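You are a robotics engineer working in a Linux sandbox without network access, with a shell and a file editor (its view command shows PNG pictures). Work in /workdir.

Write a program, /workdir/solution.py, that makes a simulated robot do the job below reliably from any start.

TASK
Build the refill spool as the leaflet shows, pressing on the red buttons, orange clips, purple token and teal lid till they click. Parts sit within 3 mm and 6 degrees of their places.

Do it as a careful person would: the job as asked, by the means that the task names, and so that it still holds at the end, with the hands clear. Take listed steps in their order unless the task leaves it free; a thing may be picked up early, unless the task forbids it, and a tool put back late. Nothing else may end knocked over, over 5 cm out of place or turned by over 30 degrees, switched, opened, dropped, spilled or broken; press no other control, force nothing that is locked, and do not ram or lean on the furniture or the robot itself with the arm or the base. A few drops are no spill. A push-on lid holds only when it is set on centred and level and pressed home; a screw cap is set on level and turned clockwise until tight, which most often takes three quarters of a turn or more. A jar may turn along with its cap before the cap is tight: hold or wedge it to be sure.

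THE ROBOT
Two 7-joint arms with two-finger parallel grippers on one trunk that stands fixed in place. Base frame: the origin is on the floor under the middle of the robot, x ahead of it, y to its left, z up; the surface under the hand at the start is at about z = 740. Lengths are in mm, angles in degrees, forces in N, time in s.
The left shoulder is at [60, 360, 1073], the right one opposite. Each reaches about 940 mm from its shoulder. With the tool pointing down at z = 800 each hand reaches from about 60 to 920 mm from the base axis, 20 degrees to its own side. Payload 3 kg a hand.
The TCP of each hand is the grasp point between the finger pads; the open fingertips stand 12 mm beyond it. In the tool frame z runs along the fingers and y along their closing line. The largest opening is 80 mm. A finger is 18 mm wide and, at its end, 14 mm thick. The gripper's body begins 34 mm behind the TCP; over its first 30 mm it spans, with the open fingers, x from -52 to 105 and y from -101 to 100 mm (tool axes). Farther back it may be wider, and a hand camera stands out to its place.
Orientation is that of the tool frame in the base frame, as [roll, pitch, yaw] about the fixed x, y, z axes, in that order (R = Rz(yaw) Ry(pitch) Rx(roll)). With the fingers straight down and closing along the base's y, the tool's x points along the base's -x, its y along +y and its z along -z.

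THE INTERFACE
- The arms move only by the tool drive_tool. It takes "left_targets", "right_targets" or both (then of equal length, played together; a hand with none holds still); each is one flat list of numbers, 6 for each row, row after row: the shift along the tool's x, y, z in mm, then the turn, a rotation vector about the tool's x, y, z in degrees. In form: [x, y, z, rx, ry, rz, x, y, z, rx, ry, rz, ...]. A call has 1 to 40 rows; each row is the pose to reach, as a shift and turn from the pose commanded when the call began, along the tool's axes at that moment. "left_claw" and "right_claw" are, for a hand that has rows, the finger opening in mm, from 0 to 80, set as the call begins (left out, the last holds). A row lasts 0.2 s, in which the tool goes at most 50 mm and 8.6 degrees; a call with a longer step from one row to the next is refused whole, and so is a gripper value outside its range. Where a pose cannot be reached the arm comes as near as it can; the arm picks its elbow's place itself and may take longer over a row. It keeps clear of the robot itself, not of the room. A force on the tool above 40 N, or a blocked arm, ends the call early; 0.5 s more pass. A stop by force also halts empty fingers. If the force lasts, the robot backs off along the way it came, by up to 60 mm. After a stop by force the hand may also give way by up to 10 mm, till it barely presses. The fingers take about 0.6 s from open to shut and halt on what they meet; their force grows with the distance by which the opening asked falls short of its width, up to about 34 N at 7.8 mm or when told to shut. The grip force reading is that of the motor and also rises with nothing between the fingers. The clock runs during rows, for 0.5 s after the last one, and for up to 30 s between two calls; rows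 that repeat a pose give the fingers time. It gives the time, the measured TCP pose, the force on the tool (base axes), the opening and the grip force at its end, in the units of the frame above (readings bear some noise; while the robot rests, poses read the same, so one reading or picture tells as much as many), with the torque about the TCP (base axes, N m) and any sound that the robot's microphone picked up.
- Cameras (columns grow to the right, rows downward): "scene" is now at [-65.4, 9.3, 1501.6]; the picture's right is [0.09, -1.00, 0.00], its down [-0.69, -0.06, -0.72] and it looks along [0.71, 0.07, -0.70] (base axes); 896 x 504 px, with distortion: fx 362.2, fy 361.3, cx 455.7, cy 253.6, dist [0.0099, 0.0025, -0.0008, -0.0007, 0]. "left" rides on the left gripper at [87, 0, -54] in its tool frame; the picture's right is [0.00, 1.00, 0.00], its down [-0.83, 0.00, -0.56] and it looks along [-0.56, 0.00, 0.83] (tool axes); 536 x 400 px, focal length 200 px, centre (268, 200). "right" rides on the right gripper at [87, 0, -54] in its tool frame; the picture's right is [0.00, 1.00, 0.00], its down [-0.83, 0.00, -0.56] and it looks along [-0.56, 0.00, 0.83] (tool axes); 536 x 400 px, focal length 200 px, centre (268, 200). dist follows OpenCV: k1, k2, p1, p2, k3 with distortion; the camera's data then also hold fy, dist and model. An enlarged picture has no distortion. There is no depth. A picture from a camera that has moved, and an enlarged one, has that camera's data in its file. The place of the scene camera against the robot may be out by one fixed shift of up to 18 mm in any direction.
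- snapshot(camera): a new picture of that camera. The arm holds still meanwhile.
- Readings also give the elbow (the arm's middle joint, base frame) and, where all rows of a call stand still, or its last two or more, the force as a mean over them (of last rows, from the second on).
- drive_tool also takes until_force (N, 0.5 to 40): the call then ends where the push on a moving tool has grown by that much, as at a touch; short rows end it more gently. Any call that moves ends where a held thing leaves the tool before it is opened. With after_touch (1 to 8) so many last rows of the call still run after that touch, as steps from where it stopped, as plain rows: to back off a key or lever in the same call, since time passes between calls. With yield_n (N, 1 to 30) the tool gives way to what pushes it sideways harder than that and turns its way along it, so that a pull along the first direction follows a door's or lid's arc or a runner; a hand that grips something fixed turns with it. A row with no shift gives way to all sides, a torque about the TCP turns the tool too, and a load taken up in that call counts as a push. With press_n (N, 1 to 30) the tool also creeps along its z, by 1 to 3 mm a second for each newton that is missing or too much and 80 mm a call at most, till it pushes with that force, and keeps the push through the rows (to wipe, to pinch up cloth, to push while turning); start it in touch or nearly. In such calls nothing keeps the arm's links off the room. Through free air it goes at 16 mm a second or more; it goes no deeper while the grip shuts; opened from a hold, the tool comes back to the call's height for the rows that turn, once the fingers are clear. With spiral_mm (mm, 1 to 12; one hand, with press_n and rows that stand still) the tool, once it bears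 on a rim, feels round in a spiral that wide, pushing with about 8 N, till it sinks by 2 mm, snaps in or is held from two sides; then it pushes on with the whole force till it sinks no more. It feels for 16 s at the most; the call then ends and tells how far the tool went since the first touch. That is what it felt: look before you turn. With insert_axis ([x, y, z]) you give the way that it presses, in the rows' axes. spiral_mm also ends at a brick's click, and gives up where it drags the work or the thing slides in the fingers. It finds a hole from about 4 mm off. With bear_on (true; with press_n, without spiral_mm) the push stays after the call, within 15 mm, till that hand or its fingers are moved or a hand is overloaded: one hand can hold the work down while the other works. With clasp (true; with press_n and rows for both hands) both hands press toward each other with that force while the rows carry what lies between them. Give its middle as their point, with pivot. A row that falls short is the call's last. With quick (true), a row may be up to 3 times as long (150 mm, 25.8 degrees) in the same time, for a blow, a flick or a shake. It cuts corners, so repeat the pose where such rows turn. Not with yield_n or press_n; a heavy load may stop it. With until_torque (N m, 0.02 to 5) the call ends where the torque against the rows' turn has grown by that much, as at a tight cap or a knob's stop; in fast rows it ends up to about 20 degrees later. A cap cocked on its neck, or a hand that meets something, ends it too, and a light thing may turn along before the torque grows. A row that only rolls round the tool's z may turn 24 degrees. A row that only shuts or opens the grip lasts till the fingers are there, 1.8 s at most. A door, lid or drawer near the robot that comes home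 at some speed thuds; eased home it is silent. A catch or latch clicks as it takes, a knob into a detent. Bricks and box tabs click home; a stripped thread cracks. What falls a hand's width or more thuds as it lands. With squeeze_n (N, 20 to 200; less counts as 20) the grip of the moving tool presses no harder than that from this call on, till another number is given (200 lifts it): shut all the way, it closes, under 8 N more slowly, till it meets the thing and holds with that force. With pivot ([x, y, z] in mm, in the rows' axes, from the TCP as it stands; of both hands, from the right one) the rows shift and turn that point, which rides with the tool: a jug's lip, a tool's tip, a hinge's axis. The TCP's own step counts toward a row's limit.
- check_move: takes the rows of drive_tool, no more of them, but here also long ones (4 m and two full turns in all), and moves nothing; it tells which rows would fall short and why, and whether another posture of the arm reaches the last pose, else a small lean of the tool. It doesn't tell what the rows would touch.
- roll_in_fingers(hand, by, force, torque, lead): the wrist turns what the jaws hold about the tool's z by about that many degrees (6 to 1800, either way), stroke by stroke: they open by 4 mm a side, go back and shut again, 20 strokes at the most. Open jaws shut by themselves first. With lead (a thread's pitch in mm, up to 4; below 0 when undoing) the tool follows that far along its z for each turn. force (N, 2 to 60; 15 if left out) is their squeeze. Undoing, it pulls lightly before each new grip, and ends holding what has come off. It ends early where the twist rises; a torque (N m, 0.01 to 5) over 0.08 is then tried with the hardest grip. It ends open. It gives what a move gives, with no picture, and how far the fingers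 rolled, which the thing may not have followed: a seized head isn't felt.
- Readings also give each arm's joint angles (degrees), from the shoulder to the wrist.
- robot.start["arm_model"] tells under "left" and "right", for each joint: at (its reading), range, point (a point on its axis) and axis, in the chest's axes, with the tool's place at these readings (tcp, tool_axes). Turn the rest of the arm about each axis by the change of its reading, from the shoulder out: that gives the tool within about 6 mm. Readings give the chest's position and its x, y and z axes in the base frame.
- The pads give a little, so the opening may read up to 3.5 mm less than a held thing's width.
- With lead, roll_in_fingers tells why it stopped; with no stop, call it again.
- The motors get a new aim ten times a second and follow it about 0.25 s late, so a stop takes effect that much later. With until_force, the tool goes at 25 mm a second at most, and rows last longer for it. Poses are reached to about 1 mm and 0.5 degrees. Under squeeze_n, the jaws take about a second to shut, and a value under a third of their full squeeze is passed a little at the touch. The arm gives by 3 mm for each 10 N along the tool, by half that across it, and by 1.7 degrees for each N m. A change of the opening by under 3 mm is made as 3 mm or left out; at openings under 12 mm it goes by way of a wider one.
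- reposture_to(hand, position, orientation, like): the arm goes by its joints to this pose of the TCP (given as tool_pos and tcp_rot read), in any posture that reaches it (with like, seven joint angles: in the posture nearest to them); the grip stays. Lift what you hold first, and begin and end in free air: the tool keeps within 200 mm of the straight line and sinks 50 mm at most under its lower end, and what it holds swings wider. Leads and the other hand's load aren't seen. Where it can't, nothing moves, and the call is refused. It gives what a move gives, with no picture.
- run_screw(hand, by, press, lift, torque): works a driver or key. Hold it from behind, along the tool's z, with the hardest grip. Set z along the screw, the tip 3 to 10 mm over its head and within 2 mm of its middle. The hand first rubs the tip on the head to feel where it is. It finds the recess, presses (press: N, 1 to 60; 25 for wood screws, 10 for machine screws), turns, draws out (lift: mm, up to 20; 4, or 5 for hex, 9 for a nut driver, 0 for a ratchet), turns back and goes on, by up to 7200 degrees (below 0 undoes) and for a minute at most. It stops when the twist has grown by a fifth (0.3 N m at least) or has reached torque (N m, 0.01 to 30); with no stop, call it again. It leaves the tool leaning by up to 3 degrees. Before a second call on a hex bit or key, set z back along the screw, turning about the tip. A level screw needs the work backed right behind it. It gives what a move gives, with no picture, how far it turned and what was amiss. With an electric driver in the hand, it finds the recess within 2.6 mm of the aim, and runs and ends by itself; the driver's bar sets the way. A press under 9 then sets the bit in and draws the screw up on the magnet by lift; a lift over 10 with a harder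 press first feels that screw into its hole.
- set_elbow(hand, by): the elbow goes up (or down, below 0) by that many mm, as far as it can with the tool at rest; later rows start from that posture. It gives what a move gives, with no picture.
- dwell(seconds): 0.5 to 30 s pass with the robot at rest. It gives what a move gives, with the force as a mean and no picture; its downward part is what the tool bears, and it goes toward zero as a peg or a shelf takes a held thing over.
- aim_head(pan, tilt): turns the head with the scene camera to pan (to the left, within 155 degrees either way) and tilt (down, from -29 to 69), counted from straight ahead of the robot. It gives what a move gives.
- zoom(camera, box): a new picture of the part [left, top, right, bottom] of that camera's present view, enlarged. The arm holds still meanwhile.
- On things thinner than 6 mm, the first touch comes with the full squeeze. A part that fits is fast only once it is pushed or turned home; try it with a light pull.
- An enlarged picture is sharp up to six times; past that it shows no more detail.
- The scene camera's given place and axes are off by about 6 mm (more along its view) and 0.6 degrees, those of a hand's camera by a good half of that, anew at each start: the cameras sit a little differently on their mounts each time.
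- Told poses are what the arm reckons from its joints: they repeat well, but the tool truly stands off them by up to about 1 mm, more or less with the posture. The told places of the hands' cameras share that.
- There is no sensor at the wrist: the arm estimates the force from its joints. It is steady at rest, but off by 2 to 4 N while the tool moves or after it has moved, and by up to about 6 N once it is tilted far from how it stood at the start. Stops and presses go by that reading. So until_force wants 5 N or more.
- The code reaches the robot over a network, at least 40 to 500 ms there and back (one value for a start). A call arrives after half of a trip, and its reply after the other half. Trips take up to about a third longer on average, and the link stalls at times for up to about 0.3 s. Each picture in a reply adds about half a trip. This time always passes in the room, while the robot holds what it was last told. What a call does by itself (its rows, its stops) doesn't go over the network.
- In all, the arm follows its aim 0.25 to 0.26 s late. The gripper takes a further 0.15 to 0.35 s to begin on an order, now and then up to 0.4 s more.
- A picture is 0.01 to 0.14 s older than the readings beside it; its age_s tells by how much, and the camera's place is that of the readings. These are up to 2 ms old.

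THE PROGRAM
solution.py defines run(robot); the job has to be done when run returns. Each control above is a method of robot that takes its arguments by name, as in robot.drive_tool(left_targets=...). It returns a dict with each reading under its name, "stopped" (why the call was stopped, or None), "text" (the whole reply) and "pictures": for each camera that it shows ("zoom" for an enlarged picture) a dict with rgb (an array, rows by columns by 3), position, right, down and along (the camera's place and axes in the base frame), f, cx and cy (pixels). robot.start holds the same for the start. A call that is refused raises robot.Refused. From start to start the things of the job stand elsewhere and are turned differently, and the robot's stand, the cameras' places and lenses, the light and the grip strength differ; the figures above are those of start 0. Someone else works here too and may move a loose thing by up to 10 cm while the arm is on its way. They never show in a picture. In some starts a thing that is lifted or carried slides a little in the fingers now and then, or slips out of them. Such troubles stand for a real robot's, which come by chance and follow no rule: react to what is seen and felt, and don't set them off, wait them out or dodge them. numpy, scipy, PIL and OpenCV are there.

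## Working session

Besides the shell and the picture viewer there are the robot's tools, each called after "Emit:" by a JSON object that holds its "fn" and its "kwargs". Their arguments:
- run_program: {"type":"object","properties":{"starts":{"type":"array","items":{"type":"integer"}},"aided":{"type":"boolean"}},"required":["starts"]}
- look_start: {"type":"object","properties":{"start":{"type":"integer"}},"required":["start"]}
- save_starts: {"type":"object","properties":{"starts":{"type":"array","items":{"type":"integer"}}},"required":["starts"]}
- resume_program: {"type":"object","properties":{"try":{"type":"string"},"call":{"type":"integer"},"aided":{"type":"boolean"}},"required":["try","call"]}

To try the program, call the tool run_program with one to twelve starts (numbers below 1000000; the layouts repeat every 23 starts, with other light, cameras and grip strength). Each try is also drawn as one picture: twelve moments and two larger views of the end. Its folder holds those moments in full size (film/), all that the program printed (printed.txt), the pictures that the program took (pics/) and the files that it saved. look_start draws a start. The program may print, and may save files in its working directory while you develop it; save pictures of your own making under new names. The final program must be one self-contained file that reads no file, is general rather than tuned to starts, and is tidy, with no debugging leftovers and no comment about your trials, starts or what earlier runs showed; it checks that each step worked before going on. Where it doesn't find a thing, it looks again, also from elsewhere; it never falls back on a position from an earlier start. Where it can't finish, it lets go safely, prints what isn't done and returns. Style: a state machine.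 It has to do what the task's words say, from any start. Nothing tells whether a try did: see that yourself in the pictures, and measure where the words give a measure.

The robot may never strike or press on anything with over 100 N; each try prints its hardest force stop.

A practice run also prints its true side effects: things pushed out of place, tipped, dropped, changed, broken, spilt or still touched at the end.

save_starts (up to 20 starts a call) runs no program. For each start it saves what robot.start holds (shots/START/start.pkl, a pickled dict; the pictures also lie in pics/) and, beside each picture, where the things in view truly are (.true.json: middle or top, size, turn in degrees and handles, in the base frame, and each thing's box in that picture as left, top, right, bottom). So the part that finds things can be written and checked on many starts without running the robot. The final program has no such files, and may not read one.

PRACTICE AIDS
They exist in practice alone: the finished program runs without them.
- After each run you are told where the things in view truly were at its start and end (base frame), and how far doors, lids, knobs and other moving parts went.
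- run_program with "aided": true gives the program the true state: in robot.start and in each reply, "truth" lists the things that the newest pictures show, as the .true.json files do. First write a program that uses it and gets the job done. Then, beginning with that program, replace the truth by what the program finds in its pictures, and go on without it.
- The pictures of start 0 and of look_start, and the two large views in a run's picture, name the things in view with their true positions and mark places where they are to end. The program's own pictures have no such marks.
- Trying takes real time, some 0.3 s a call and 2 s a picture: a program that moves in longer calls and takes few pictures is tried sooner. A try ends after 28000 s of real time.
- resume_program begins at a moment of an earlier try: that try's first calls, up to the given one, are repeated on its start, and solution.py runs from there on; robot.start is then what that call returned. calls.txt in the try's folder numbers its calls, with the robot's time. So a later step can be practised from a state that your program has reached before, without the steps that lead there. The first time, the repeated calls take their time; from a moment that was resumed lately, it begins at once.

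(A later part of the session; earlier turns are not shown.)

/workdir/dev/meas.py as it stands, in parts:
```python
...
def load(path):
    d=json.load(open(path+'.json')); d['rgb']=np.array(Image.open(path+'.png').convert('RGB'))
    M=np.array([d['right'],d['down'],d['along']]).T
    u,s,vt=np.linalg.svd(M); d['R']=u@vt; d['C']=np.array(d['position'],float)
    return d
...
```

View /workdir/pics/m1.png

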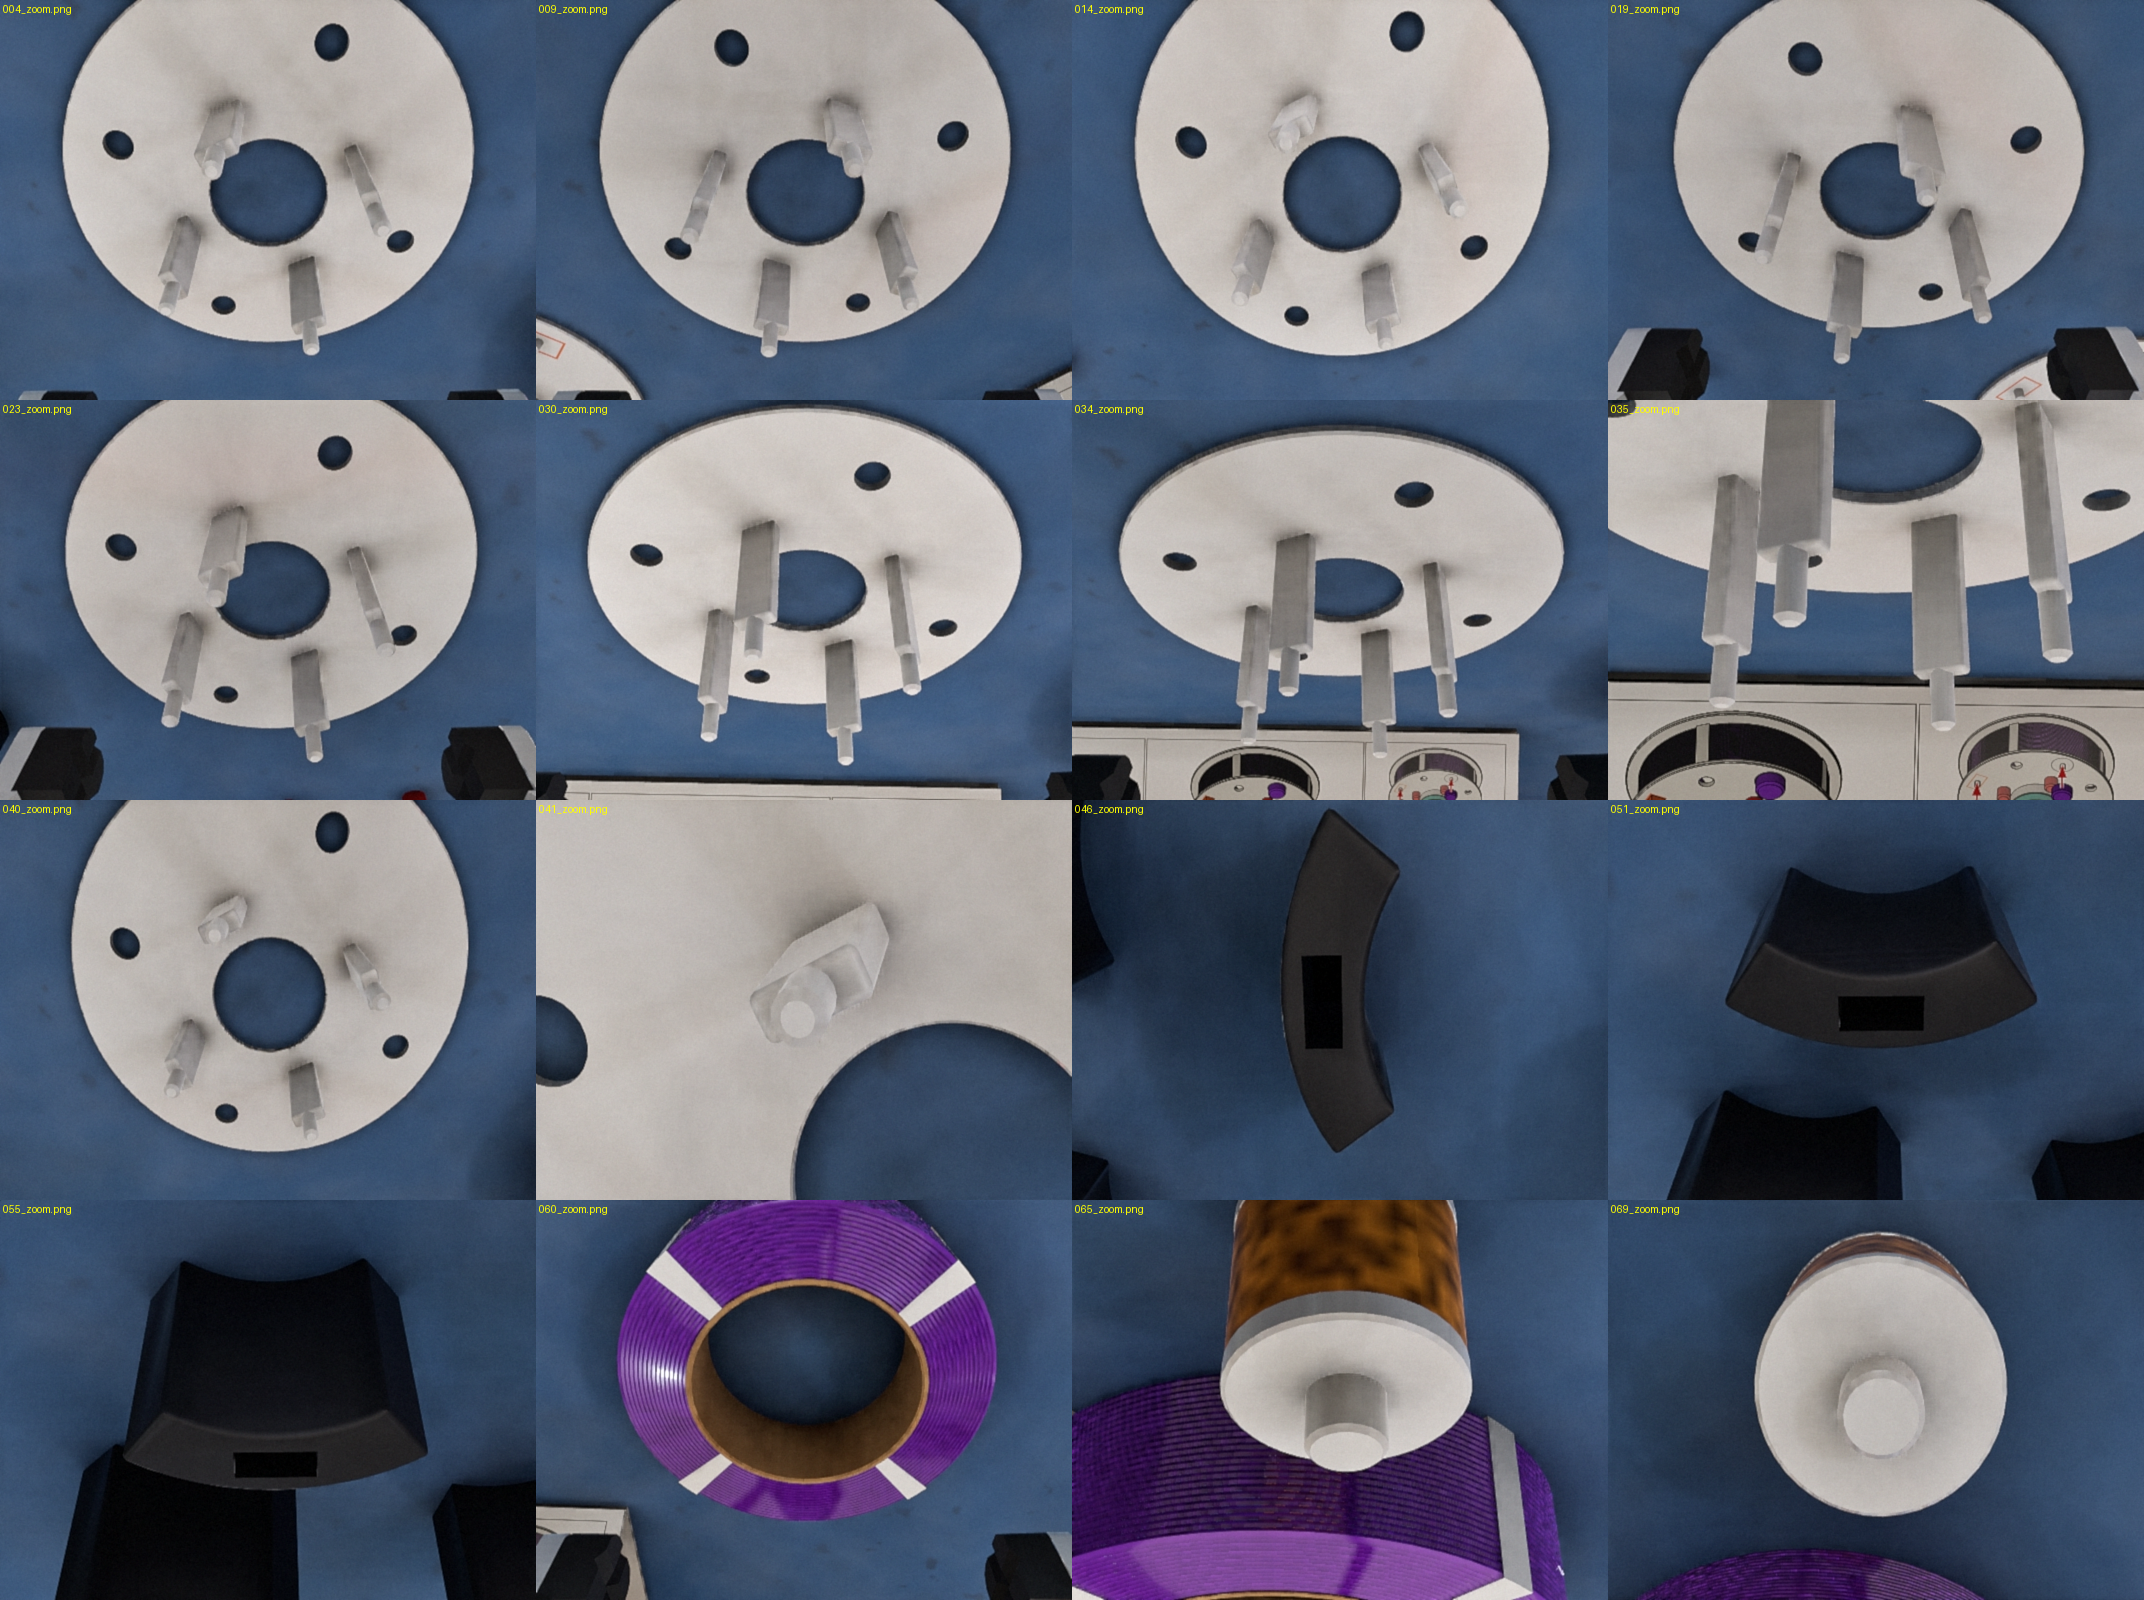

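View /workdir/pics/m2.png

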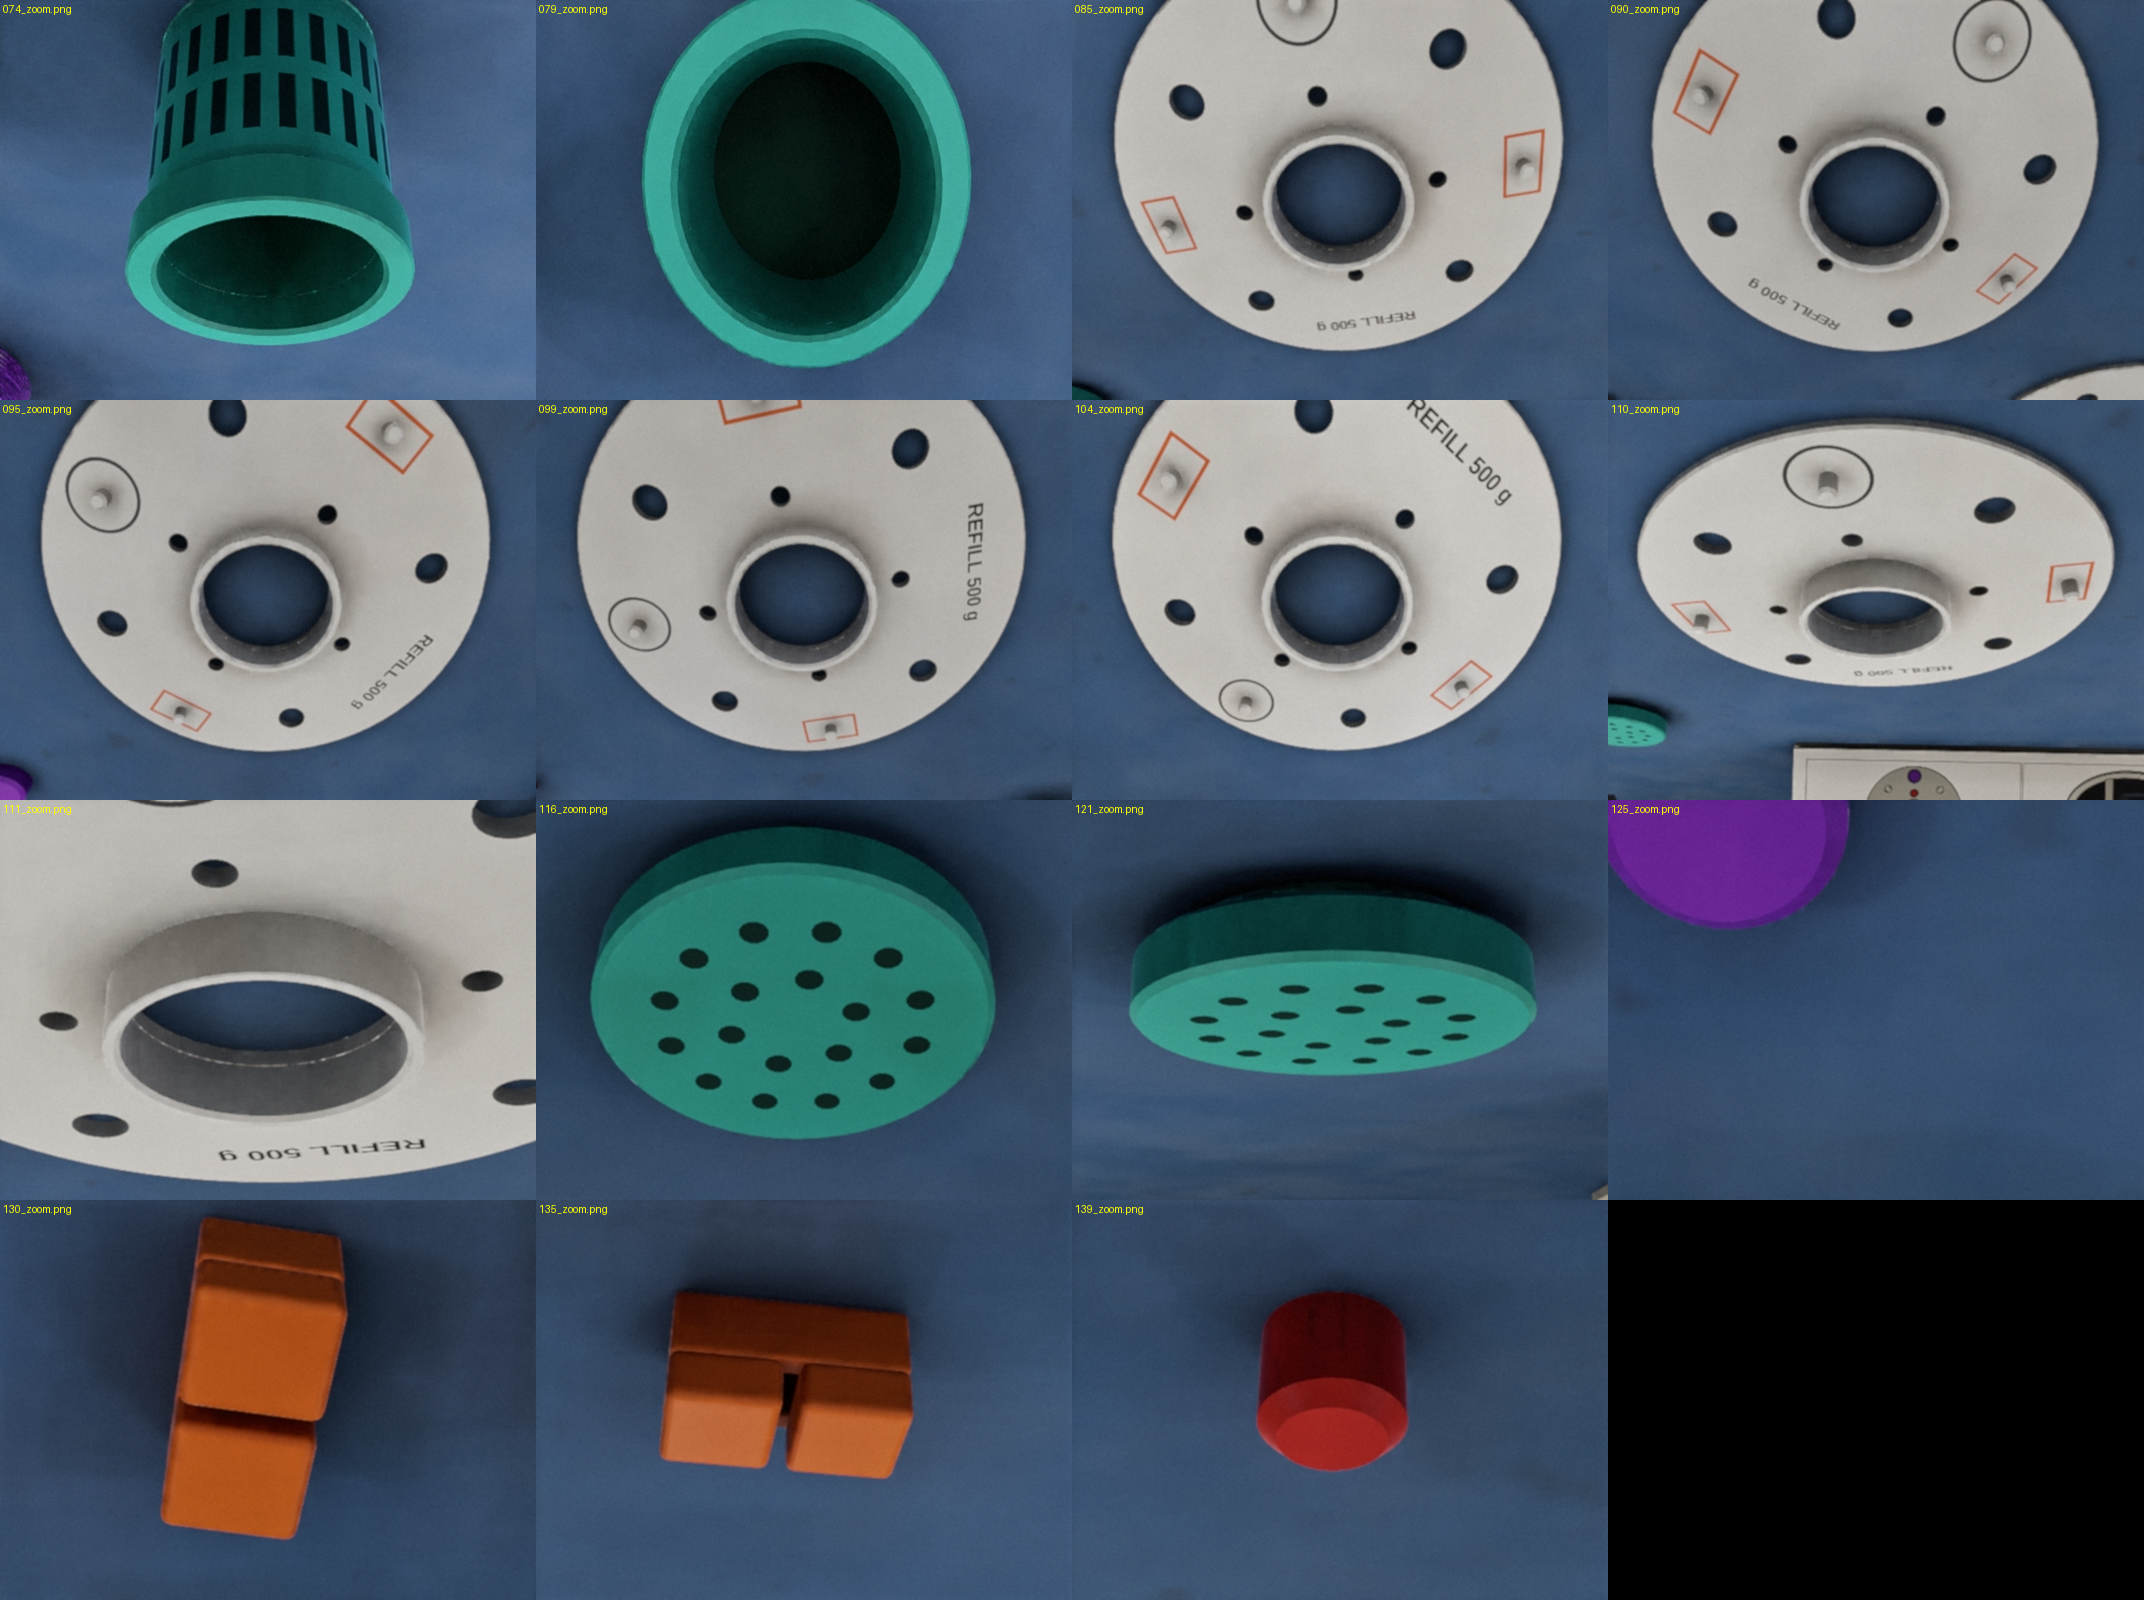

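View /workdir/pics/m3.png

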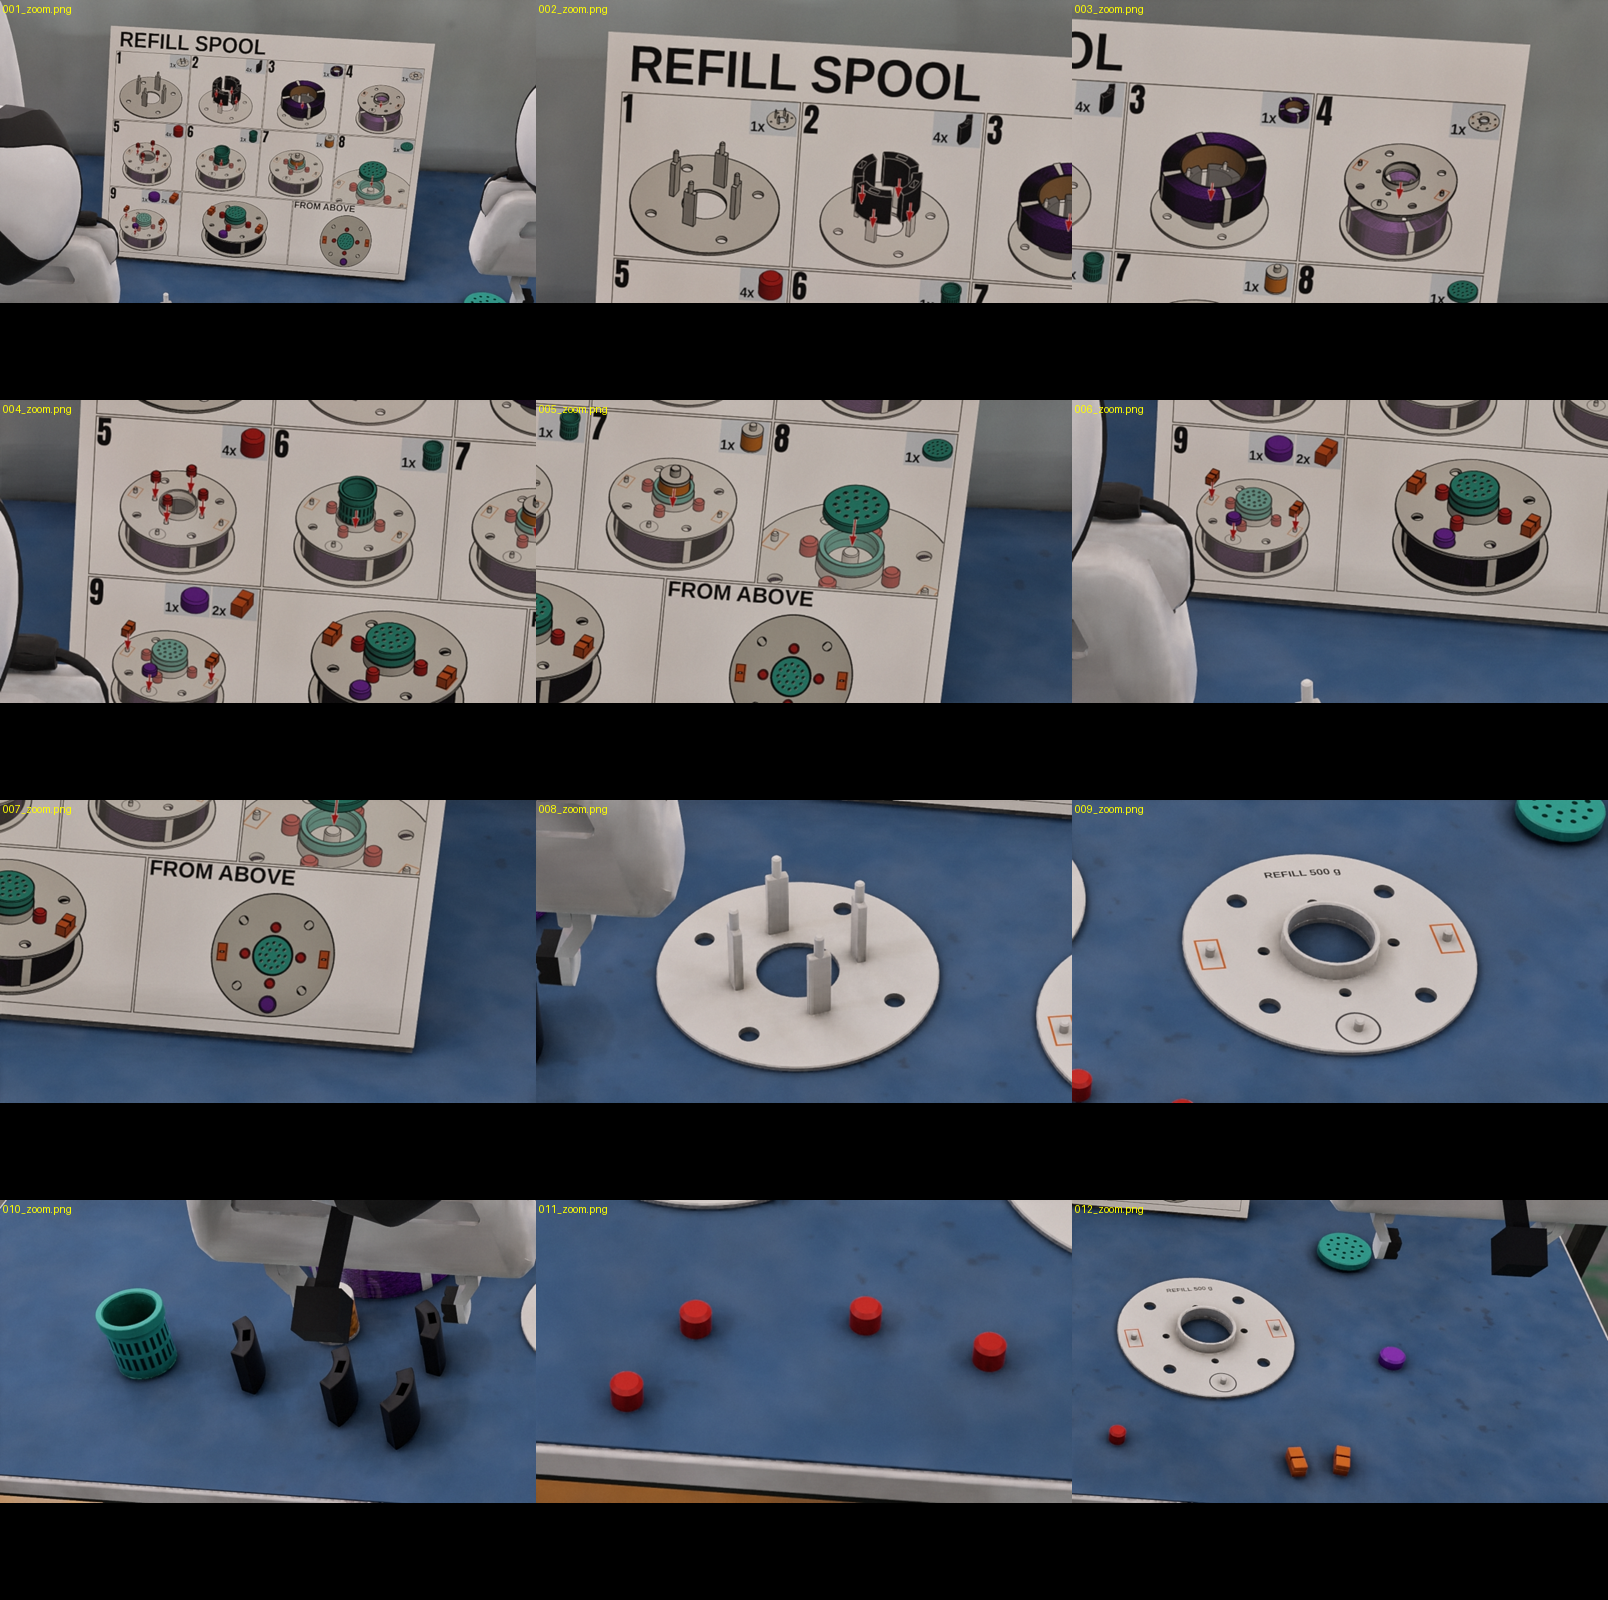

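```bash
mkdir -p /workdir/src && cd /workdir && cat > src/10_basics.py <<'EOF'
"""Build the refill spool as its leaflet shows.

A state machine takes the parts in the leaflet's order. Each part is found with the
scene camera, measured with a hand camera, carried to the spool, felt into its place,
pressed where it has to click, and checked. Lengths are in mm, angles in degrees.
"""
from dataclasses import dataclass, field
from enum import Enum, auto
from itertools import product

import cv2
import numpy as np
from scipy.optimize import least_squares
from scipy.spatial.transform import Rotation

UP = np.array([0.0, 0.0, 1.0])


# ---------------------------------------------------------------- geometry

def vec(*values):
    return np.array(values, float)


def norm(vectors):
    return np.linalg.norm(vectors, axis=-1)


def heading(angle):
    return vec(np.cos(np.radians(angle)), np.sin(np.radians(angle)), 0)


def bearing(vector):
    return np.degrees(np.arctan2(vector[1], vector[0]))


def wrap(angle, period=360):
    return (angle + period / 2) % period - period / 2


def spin(yaw):
    cos, sin, _ = heading(yaw)
    return np.array([[cos, -sin, 0], [sin, cos, 0], [0, 0, 1]])


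def turn(rotvec):
    return cv2.Rodrigues(np.radians(np.asarray(rotvec, float)))[0]


def turn_between(first, second):
    return Rotation.from_matrix(first.T @ second).as_rotvec(degrees=True)


def pose(x, y, z, yaw=0.0):
    """A part's pose: the middle of its underside, its yaw, and its tilt about x and y."""
    return vec(x, y, z, yaw, 0, 0)


def place(points, at):
    """Points of a part's own frame in the base frame."""
    return points @ (turn([at[4], at[5], 0]) @ spin(at[3])).T + at[:3]


def compose(at, relative):
    return pose(*(at[:3] + spin(at[3]) @ relative[:3]), at[3] + relative[3])


def tool_axes(yaw, lean=0.0):
    """Fingers down, camera toward yaw; a lean swings the fingers toward the camera's side."""
    return spin(yaw) @ np.diag([1.0, -1.0, -1.0]) @ turn([0, lean, 0])


EOF
cat > dev/exp_park.py <<'EOF'
import pickle
def rows_to(r,h,p,R):
    p0=np.array(r[h+'_tool_pos']); R0=Rotation.from_euler('xyz',r[h+'_tcp_rot'],degrees=True).as_matrix()
    d=R0.T@(p-p0); w=turn_between(R0,R); n=14
    return [float(v) for i in range(1,n+1) for v in np.r_[d*i/n,w*i/n]]
def run(robot):
    r=robot.start
    r=robot.drive_tool(left_targets=rows_to(r,'left',vec(380,560,1000),tool_axes(180)),right_targets=rows_to(r,'right',vec(380,-520,1000),tool_axes(180)))
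    print(r['text'])
    full=robot.snapshot(camera='scene')
    p=full['pictures']['scene']; print({k:v for k,v in p.items() if k!='rgb'}, list(full.keys()))
    A=np.c_[p['right'],p['down'],p['along']]
    for y0,y1 in ((90,640),(-440,110)):
        P=np.array([[x,y,z] for x in (530,1000) for y in (y0,y1) for z in (740,800)],float)
        c=(P-p['position'])@A; uv=c[:,:2]/c[:,2:]*p['f']+[p['cx'],p['cy']]
        box=[int(v) for v in np.r_[uv.min(0),uv.max(0)]]
        z=robot.zoom(camera='scene',box=box)['pictures']['zoom']
        print(box,z['rgb'].shape,z['f'],z['cx'],z['cy'])
EOF
cat src/10_basics.py dev/exp_park.py > solution.py; python3 -c "
import pickle;s=pickle.load(open('shots/0/start.pkl','rb'));print(s.keys());print(s['arm_model']['left']); print(s['text'][:1500])"
```

```text
dict_keys(['stopped', 'text', 't', 'left_tool_pos', 'left_tcp_rot', 'left_contact_force', 'left_ft_torque', 'left_width', 'left_gripper_force', 'left_joint angles', 'left_elbow', 'right_tool_pos', 'right_tcp_rot', 'right_contact_force', 'right_ft_torque', 'right_width', 'right_gripper_force', 'right_joint angles', 'right_elbow', 'chest position', 'chest axes', 'head pan, tilt', 'pictures', 'arm_model'])
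{'at': [12.94, -8.28, 5.82, 139.38, 1.1, 48.87, 17.93], 'range': [[-164.0, 164.0], [-99.0, 99.0], [-164.0, 164.0], [6.0, 174.0], [-164.0, 164.0], [-33.0, 179.0], [-209.0, 119.0]], 'point': [[60.0, 360.0, 0.0], [60.0, 360.0, 0.0], [15.6, 370.2, 312.7], [92.9, 343.9, 324.5], [419.1, 236.4, 134.0], [419.1, 236.4, 134.0], [502.8, 209.3, 27.0]], 'axis': [[0.0, 0.0, -1.0], [0.2239, 0.9746, 0.0], [0.1404, -0.0323, -0.9896], [0.3205, 0.9471, 0.0146], [-0.7164, 0.2323, 0.6579], [0.3085, 0.9512, 0.0001], [0.0001, -0.0001, 1.0]], 'slides': [False, False, False, False, False, False, False], 'tcp': [502.8, 209.3, -73.0], 'tool_axes': [[-1.0, 0.0006, 0.0001], [0.0006, 1.0, 0.0001], [-0.0001, 0.0001, -1.0]]}
t: 0.0
left_tool_pos: [503.0, 209.0, 1000.0]
left_tcp_rot: [-180.0, 0.0, 179.9]
left_contact_force: [0.0, 0.0, 0.0]
left_ft_torque: [0.0, 0.0, 0.0]
left_width: 80.0
left_gripper_force: 0.0
left_joint angles: [12.9, -8.3, 5.8, 139.4, 1.1, 48.9, 17.9]
left_elbow: [93.1, 344.1, 1398.1]
right_tool_pos: [595.5, -276.9, 999.5]
right_tcp_rot: [-180.0, -0.1, -180.0]
right_contact_force: [0.0, 0.0, 0.0]
right_ft_torque: [0.0, 0.0, 0.0]
right_width: 80.0
right_gripper_force: 0.2
right_joint angles: [5.7, 3.8, 3.1, 125.0, -0.3, 51.3, 9.0]
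right_elbow: [162.0, -344.9, 1382.8]
chest position: [-0.2, 0.0, 1072.9]
chest axes: [[1.0, -0.0004, 0.0], [0.0004, 1.0, 0.0], [0.0, 0.0, 1.0]]
head pan, tilt: [5.4, 44.2]
```

Emit:
{"fn": "run_program", "kwargs": {"starts": [0,1,2,3,4,5,6,7,8,9,10,11]}}

```text
start 0: the program ran to its end; ended at 4 s after 4 calls; force stops 0; side effects: none; picture: runs/007_start0/film.png
truly, at the start (base frame, mm): post flange middle [796.0, 93.0, 771.0], turned -66.0 degrees; hub stave middle [725.0, 250.0, 763.0], turned -71.0 degrees; hub stave middle [658.0, 315.0, 763.0], turned -89.0 degrees; hub stave middle [637.0, 256.0, 763.0], turned -97.0 degrees; hub stave middle [689.0, 406.0, 763.0], turned -74.0 degrees; refill coil middle [877.0, 329.0, 762.0], turned -92.0 degrees; collar flange middle [768.0, -144.0, 748.0], turned -79.0 degrees; drier sleeve middle [697.0, 506.0, 771.0], turned -104.0 degrees; silica gel cartridge middle [753.0, 347.0, 766.0], turned -80.0 degrees; lock button middle [629.0, 82.0, 746.0], turned -85.0 degrees; lock button middle [582.0, 109.0, 746.0], turned -96.0 degrees; lock button middle [621.0, -56.0, 746.0], turned -130.0 degrees; lock button middle [639.0, 2.0, 746.0], turned -60.0 degrees; vented lid middle [910.0, -300.0, 746.0], turned -74.0 degrees; strand clip middle [603.0, -215.0, 746.0], turned -81.0 degrees; strand clip middle [608.0, -255.0, 746.0], turned -99.0 degrees
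truly, at the end (base frame, mm): post flange middle [796.0, 93.0, 771.0], turned -66.0 degrees; hub stave middle [725.0, 250.0, 763.0], turned -71.0 degrees; hub stave middle [658.0, 315.0, 763.0], turned -89.0 degrees; hub stave middle [637.0, 256.0, 763.0], turned -97.0 degrees; hub stave middle [689.0, 406.0, 763.0], turned -74.0 degrees; refill coil middle [877.0, 329.0, 762.0], turned -92.0 degrees; collar flange middle [768.0, -144.0, 748.0], turned -79.0 degrees; drier sleeve middle [697.0, 506.0, 771.0], turned -104.0 degrees; silica gel cartridge middle [753.0, 347.0, 766.0], turned -80.0 degrees; lock button middle [629.0, 82.0, 746.0], turned -85.0 degrees; lock button middle [582.0, 109.0, 746.0], turned -96.0 degrees; lock button middle [621.0, -56.0, 746.0], turned -130.0 degrees; lock button middle [639.0, 2.0, 746.0], turned -60.0 degrees; vented lid middle [910.0, -300.0, 746.0], turned -74.0 degrees; strand clip middle [603.0, -215.0, 746.0], turned -81.0 degrees; strand clip middle [608.0, -255.0, 746.0], turned -99.0 degrees
t: 3.4
left_tool_pos: [379.0, 560.5, 1000.3]
left_tcp_rot: [-179.9, 0.0, 179.9]
left_contact_force: [-1.7, -1.2, -1.2]
left_ft_torque: [0.14, -0.02, -0.07]
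left_width: 80.0
left_gripper_force: 0.0
left_joint angles: [-9.9, -26.4, -22.8, 154.9, -12.8, 50.4, -22.4]
left_elbow: [-16.9, 378.9, 1390.0]
right_tool_pos: [380.1, -519.6, 999.8]
right_tcp_rot: [179.9, 0.0, -180.0]
right_contact_force: [1.0, 1.9, -1.8]
right_ft_torque: [-0.08, 0.41, 0.05]
right_width: 80.0
right_gripper_force: 0.0
right_joint angles: [-11.7, -29.3, -15.5, 158.2, -9.6, 50.7, -19.2]
right_elbow: [-28.1, -363.9, 1387.2]
left joints allow a turn about the tool's z of: [220.0, -200.0]
right joints allow a turn about the tool's z of: [190.0, -230.0]
chest position: [-0.1, 0.0, 1072.9]
chest axes: [[1.0, 0.0, -0.0001], [0.0, 1.0, 0.0], [0.0001, 0.0, 1.0]]
head pan, tilt: [5.4, 44.2]
{'position': array([ -65.4,    9.2, 1501.6]), 'right': array([ 0.0934, -0.9956,  0.    ]), 'down': array([-0.694 , -0.0651, -0.717 ]), 'along': array([ 0.7139,  0.067 , -0.6971]), 'f': 362.2, 'cx': 455.7, 'cy': 253.6, 'fy': 361.3, 'dist': array([ 0.0099,  0.0025, -0.0008, -0.0007,  0.    ]), 'model': 'radial', 'age_s': 0.048} ['stopped', 'text', 'taken', 'pictures']
[238, 175, 461, 301] (506, 896, 3) 1450.3 870.9 315.3
[438, 183, 661, 317] (506, 896, 3) 1363.8 95.6 266.3

start 1: the program ran to its end; ended at 4 s after 4 calls; force stops 0; side effects: none; picture: runs/007_start1/film.png
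truly, at the start (base frame, mm): post flange middle [791.0, 96.0, 771.0], turned -91.0 degrees; hub stave middle [629.0, 231.0, 763.0], turned -67.0 degrees; hub stave middle [636.0, 292.0, 763.0], turned -69.0 degrees; hub stave middle [631.0, 349.0, 763.0], turned -70.0 degrees; hub stave middle [675.0, 477.0, 763.0], turned -73.0 degrees; refill coil middle [790.0, 310.0, 762.0], turned -59.0 degrees; collar flange middle [783.0, -117.0, 748.0], turned -86.0 degrees; drier sleeve middle [801.0, 486.0, 771.0], turned -72.0 degrees; silica gel cartridge middle [894.0, 516.0, 766.0], turned -95.0 degrees; lock button middle [669.0, 48.0, 746.0], turned -83.0 degrees; lock button middle [656.0, -78.0, 746.0], turned -118.0 degrees; lock button middle [609.0, -79.0, 746.0], turned -89.0 degrees; lock button middle [653.0, -40.0, 746.0], turned -56.0 degrees; vented lid middle [922.0, -306.0, 746.0], turned -92.0 degrees; strand clip middle [695.0, -254.0, 746.0], turned -84.0 degrees; strand clip middle [615.0, -163.0, 746.0], turned -76.0 degrees
truly, at the end (base frame, mm): post flange middle [791.0, 96.0, 771.0], turned -91.0 degrees; hub stave middle [629.0, 231.0, 763.0], turned -67.0 degrees; hub stave middle [636.0, 292.0, 763.0], turned -69.0 degrees; hub stave middle [631.0, 349.0, 763.0], turned -70.0 degrees; hub stave middle [675.0, 477.0, 763.0], turned -73.0 degrees; refill coil middle [790.0, 310.0, 762.0], turned -59.0 degrees; collar flange middle [783.0, -117.0, 748.0], turned -86.0 degrees; drier sleeve middle [801.0, 486.0, 771.0], turned -72.0 degrees; silica gel cartridge middle [894.0, 516.0, 766.0], turned -95.0 degrees; lock button middle [669.0, 48.0, 746.0], turned -83.0 degrees; lock button middle [656.0, -78.0, 746.0], turned -118.0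 degrees; lock button middle [609.0, -79.0, 746.0], turned -89.0 degrees; lock button middle [653.0, -40.0, 746.0], turned -56.0 degrees; vented lid middle [922.0, -306.0, 746.0], turned -92.0 degrees; strand clip middle [695.0, -254.0, 746.0], turned -84.0 degrees; strand clip middle [615.0, -163.0, 746.0], turned -76.0 degrees
t: 3.4
left_tool_pos: [380.2, 560.1, 999.9]
left_tcp_rot: [-179.9, 0.1, -180.0]
left_contact_force: [-2.0, -2.5, 0.7]
left_ft_torque: [0.19, -0.17, 0.1]
left_width: 80.0
left_gripper_force: 0.0
left_joint angles: [-11.6, -26.0, -21.0, 154.9, -11.6, 50.2, -23.2]
left_elbow: [-13.8, 375.1, 1391.0]
right_tool_pos: [380.0, -519.4, 999.8]
right_tcp_rot: [179.9, 0.0, -179.9]
right_contact_force: [0.4, 1.2, 1.1]
right_ft_torque: [-0.08, 0.12, 0.15]
right_width: 80.0
right_gripper_force: 0.1
right_joint angles: [-12.5, -29.2, -14.6, 158.2, -9.0, 50.6, -19.6]
right_elbow: [-26.9, -362.0, 1388.0]
left joints allow a turn about the tool's z of: [220.0, -200.0]
right joints allow a turn about the tool's z of: [190.0, -230.0]
chest position: [0.2, 0.1, 1073.0]
chest axes: [[1.0, 0.0, -0.0002], [0.0, 1.0, 0.0], [0.0002, 0.0, 1.0]]
head pan, tilt: [7.0, 43.8]
{'position': array([ -65.5,   12.1, 1502.1]), 'right': array([ 0.1211, -0.9926,  0.    ]), 'down': array([-0.6876, -0.0839, -0.7212]), 'along': array([ 0.7159,  0.0873, -0.6927]), 'f': 348.4, 'cx': 455.7, 'cy': 253.6, 'fy': 347.5, 'dist': array([ 0.0099,  0.0025, -0.0008, -0.0007,  0.    ]), 'model': 'radial', 'age_s': 0.054} ['stopped', 'text', 'taken', 'pictures']
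[257, 179, 470, 302] (506, 896, 3) 1428.5 823.9 306.4
[446, 188, 663, 321] (506, 896, 3) 1321.9 74.0 249.2

start 2: the program ran to its end; ended at 4 s after 4 calls; force stops 0; side effects: none; picture: runs/007_start2/film.png
truly, at the start (base frame, mm): post flange middle [800.0, 81.0, 771.0], turned -78.0 degrees; hub stave middle [608.0, 162.0, 763.0], turned -78.0 degrees; hub stave middle [632.0, 287.0, 763.0], turned -78.0 degrees; hub stave middle [617.0, 351.0, 763.0], turned -89.0 degrees; hub stave middle [611.0, 438.0, 763.0], turned -60.0 degrees; refill coil middle [773.0, 307.0, 762.0], turned -81.0 degrees; collar flange middle [805.0, -141.0, 748.0], turned -95.0 degrees; drier sleeve middle [727.0, 508.0, 771.0], turned -118.0 degrees; silica gel cartridge middle [821.0, 482.0, 766.0], turned -103.0 degrees; lock button middle [661.0, 76.0, 746.0], turned -114.0 degrees; lock button middle [654.0, -55.0, 746.0], turned -66.0 degrees; lock button middle [671.0, -101.0, 746.0], turned -61.0 degrees; lock button middle [592.0, -54.0, 746.0], turned -75.0 degrees; vented lid middle [816.0, -312.0, 746.0], turned -58.0 degrees; strand clip middle [714.0, -265.0, 746.0], turned -126.0 degrees; strand clip middle [603.0, -248.0, 746.0], turned -93.0 degrees
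truly, at the end (base frame, mm): post flange middle [800.0, 81.0, 771.0], turned -78.0 degrees; hub stave middle [608.0, 162.0, 763.0], turned -78.0 degrees; hub stave middle [632.0, 287.0, 763.0], turned -78.0 degrees; hub stave middle [617.0, 351.0, 763.0], turned -89.0 degrees; hub stave middle [611.0, 438.0, 763.0], turned -60.0 degrees; refill coil middle [773.0, 307.0, 762.0], turned -81.0 degrees; collar flange middle [805.0, -141.0, 748.0], turned -95.0 degrees; drier sleeve middle [727.0, 508.0, 771.0], turned -118.0 degrees; silica gel cartridge middle [821.0, 482.0, 766.0], turned -103.0 degrees; lock button middle [661.0, 76.0, 746.0], turned -114.0 degrees; lock button middle [654.0, -55.0, 746.0], turned -66.0 degrees; lock button middle [671.0, -101.0, 746.0], turned -61.0 degrees; lock button middle [592.0, -54.0, 746.0], turned -75.0 degrees; vented lid middle [816.0, -312.0, 746.0], turned -58.0 degrees; strand clip middle [714.0, -265.0, 746.0], turned -126.0 degrees; strand clip middle [603.0, -248.0, 746.0], turned -93.0 degrees
t: 3.4
left_tool_pos: [379.6, 560.7, 1000.3]
left_tcp_rot: [-179.9, 0.1, 180.0]
left_contact_force: [-0.2, -0.4, 0.8]
left_ft_torque: [0.07, -0.22, 0.0]
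left_width: 80.0
left_gripper_force: 0.1
left_joint angles: [-11.7, -26.0, -20.9, 154.8, -11.6, 50.2, -23.3]
left_elbow: [-13.8, 375.1, 1390.8]
right_tool_pos: [379.5, -520.4, 1000.2]
right_tcp_rot: [179.9, 0.0, 180.0]
right_contact_force: [-0.9, -0.3, -0.4]
right_ft_torque: [0.08, -0.06, -0.02]
right_width: 80.0
right_gripper_force: 0.0
right_joint angles: [-9.5, -29.7, -17.9, 158.1, -11.1, 51.0, -18.1]
right_elbow: [-31.0, -370.1, 1386.0]
left joints allow a turn about the tool's z of: [220.0, -200.0]
right joints allow a turn about the tool's z of: [190.0, -230.0]
chest position: [-0.1, 0.1, 1073.0]
chest axes: [[1.0, 0.0, 0.0], [0.0, 1.0, 0.0], [0.0, 0.0, 1.0]]
head pan, tilt: [5.7, 44.3]
{'position': array([ -65.6,    9.8, 1501.3]), 'right': array([ 0.099 , -0.9951,  0.    ]), 'down': array([-0.6955, -0.0692, -0.7152]), 'along': array([ 0.7117,  0.0708, -0.6989]), 'f': 334.6, 'cx': 455.7, 'cy': 253.6, 'fy': 333.8, 'dist': array([ 0.0099,  0.0025, -0.0008, -0.0007,  0.    ]), 'model': 'radial', 'age_s': 0.037} ['stopped', 'text', 'taken', 'pictures']
[257, 180, 462, 296] (506, 896, 3) 1455.3 864.1 320.5
[440, 187, 647, 312] (506, 896, 3) 1351.0 94.3 269.0

start 3: the program ran to its end; ended at 5 s after 4 calls; force stops 0; side effects: none; picture: runs/007_start3/film.png
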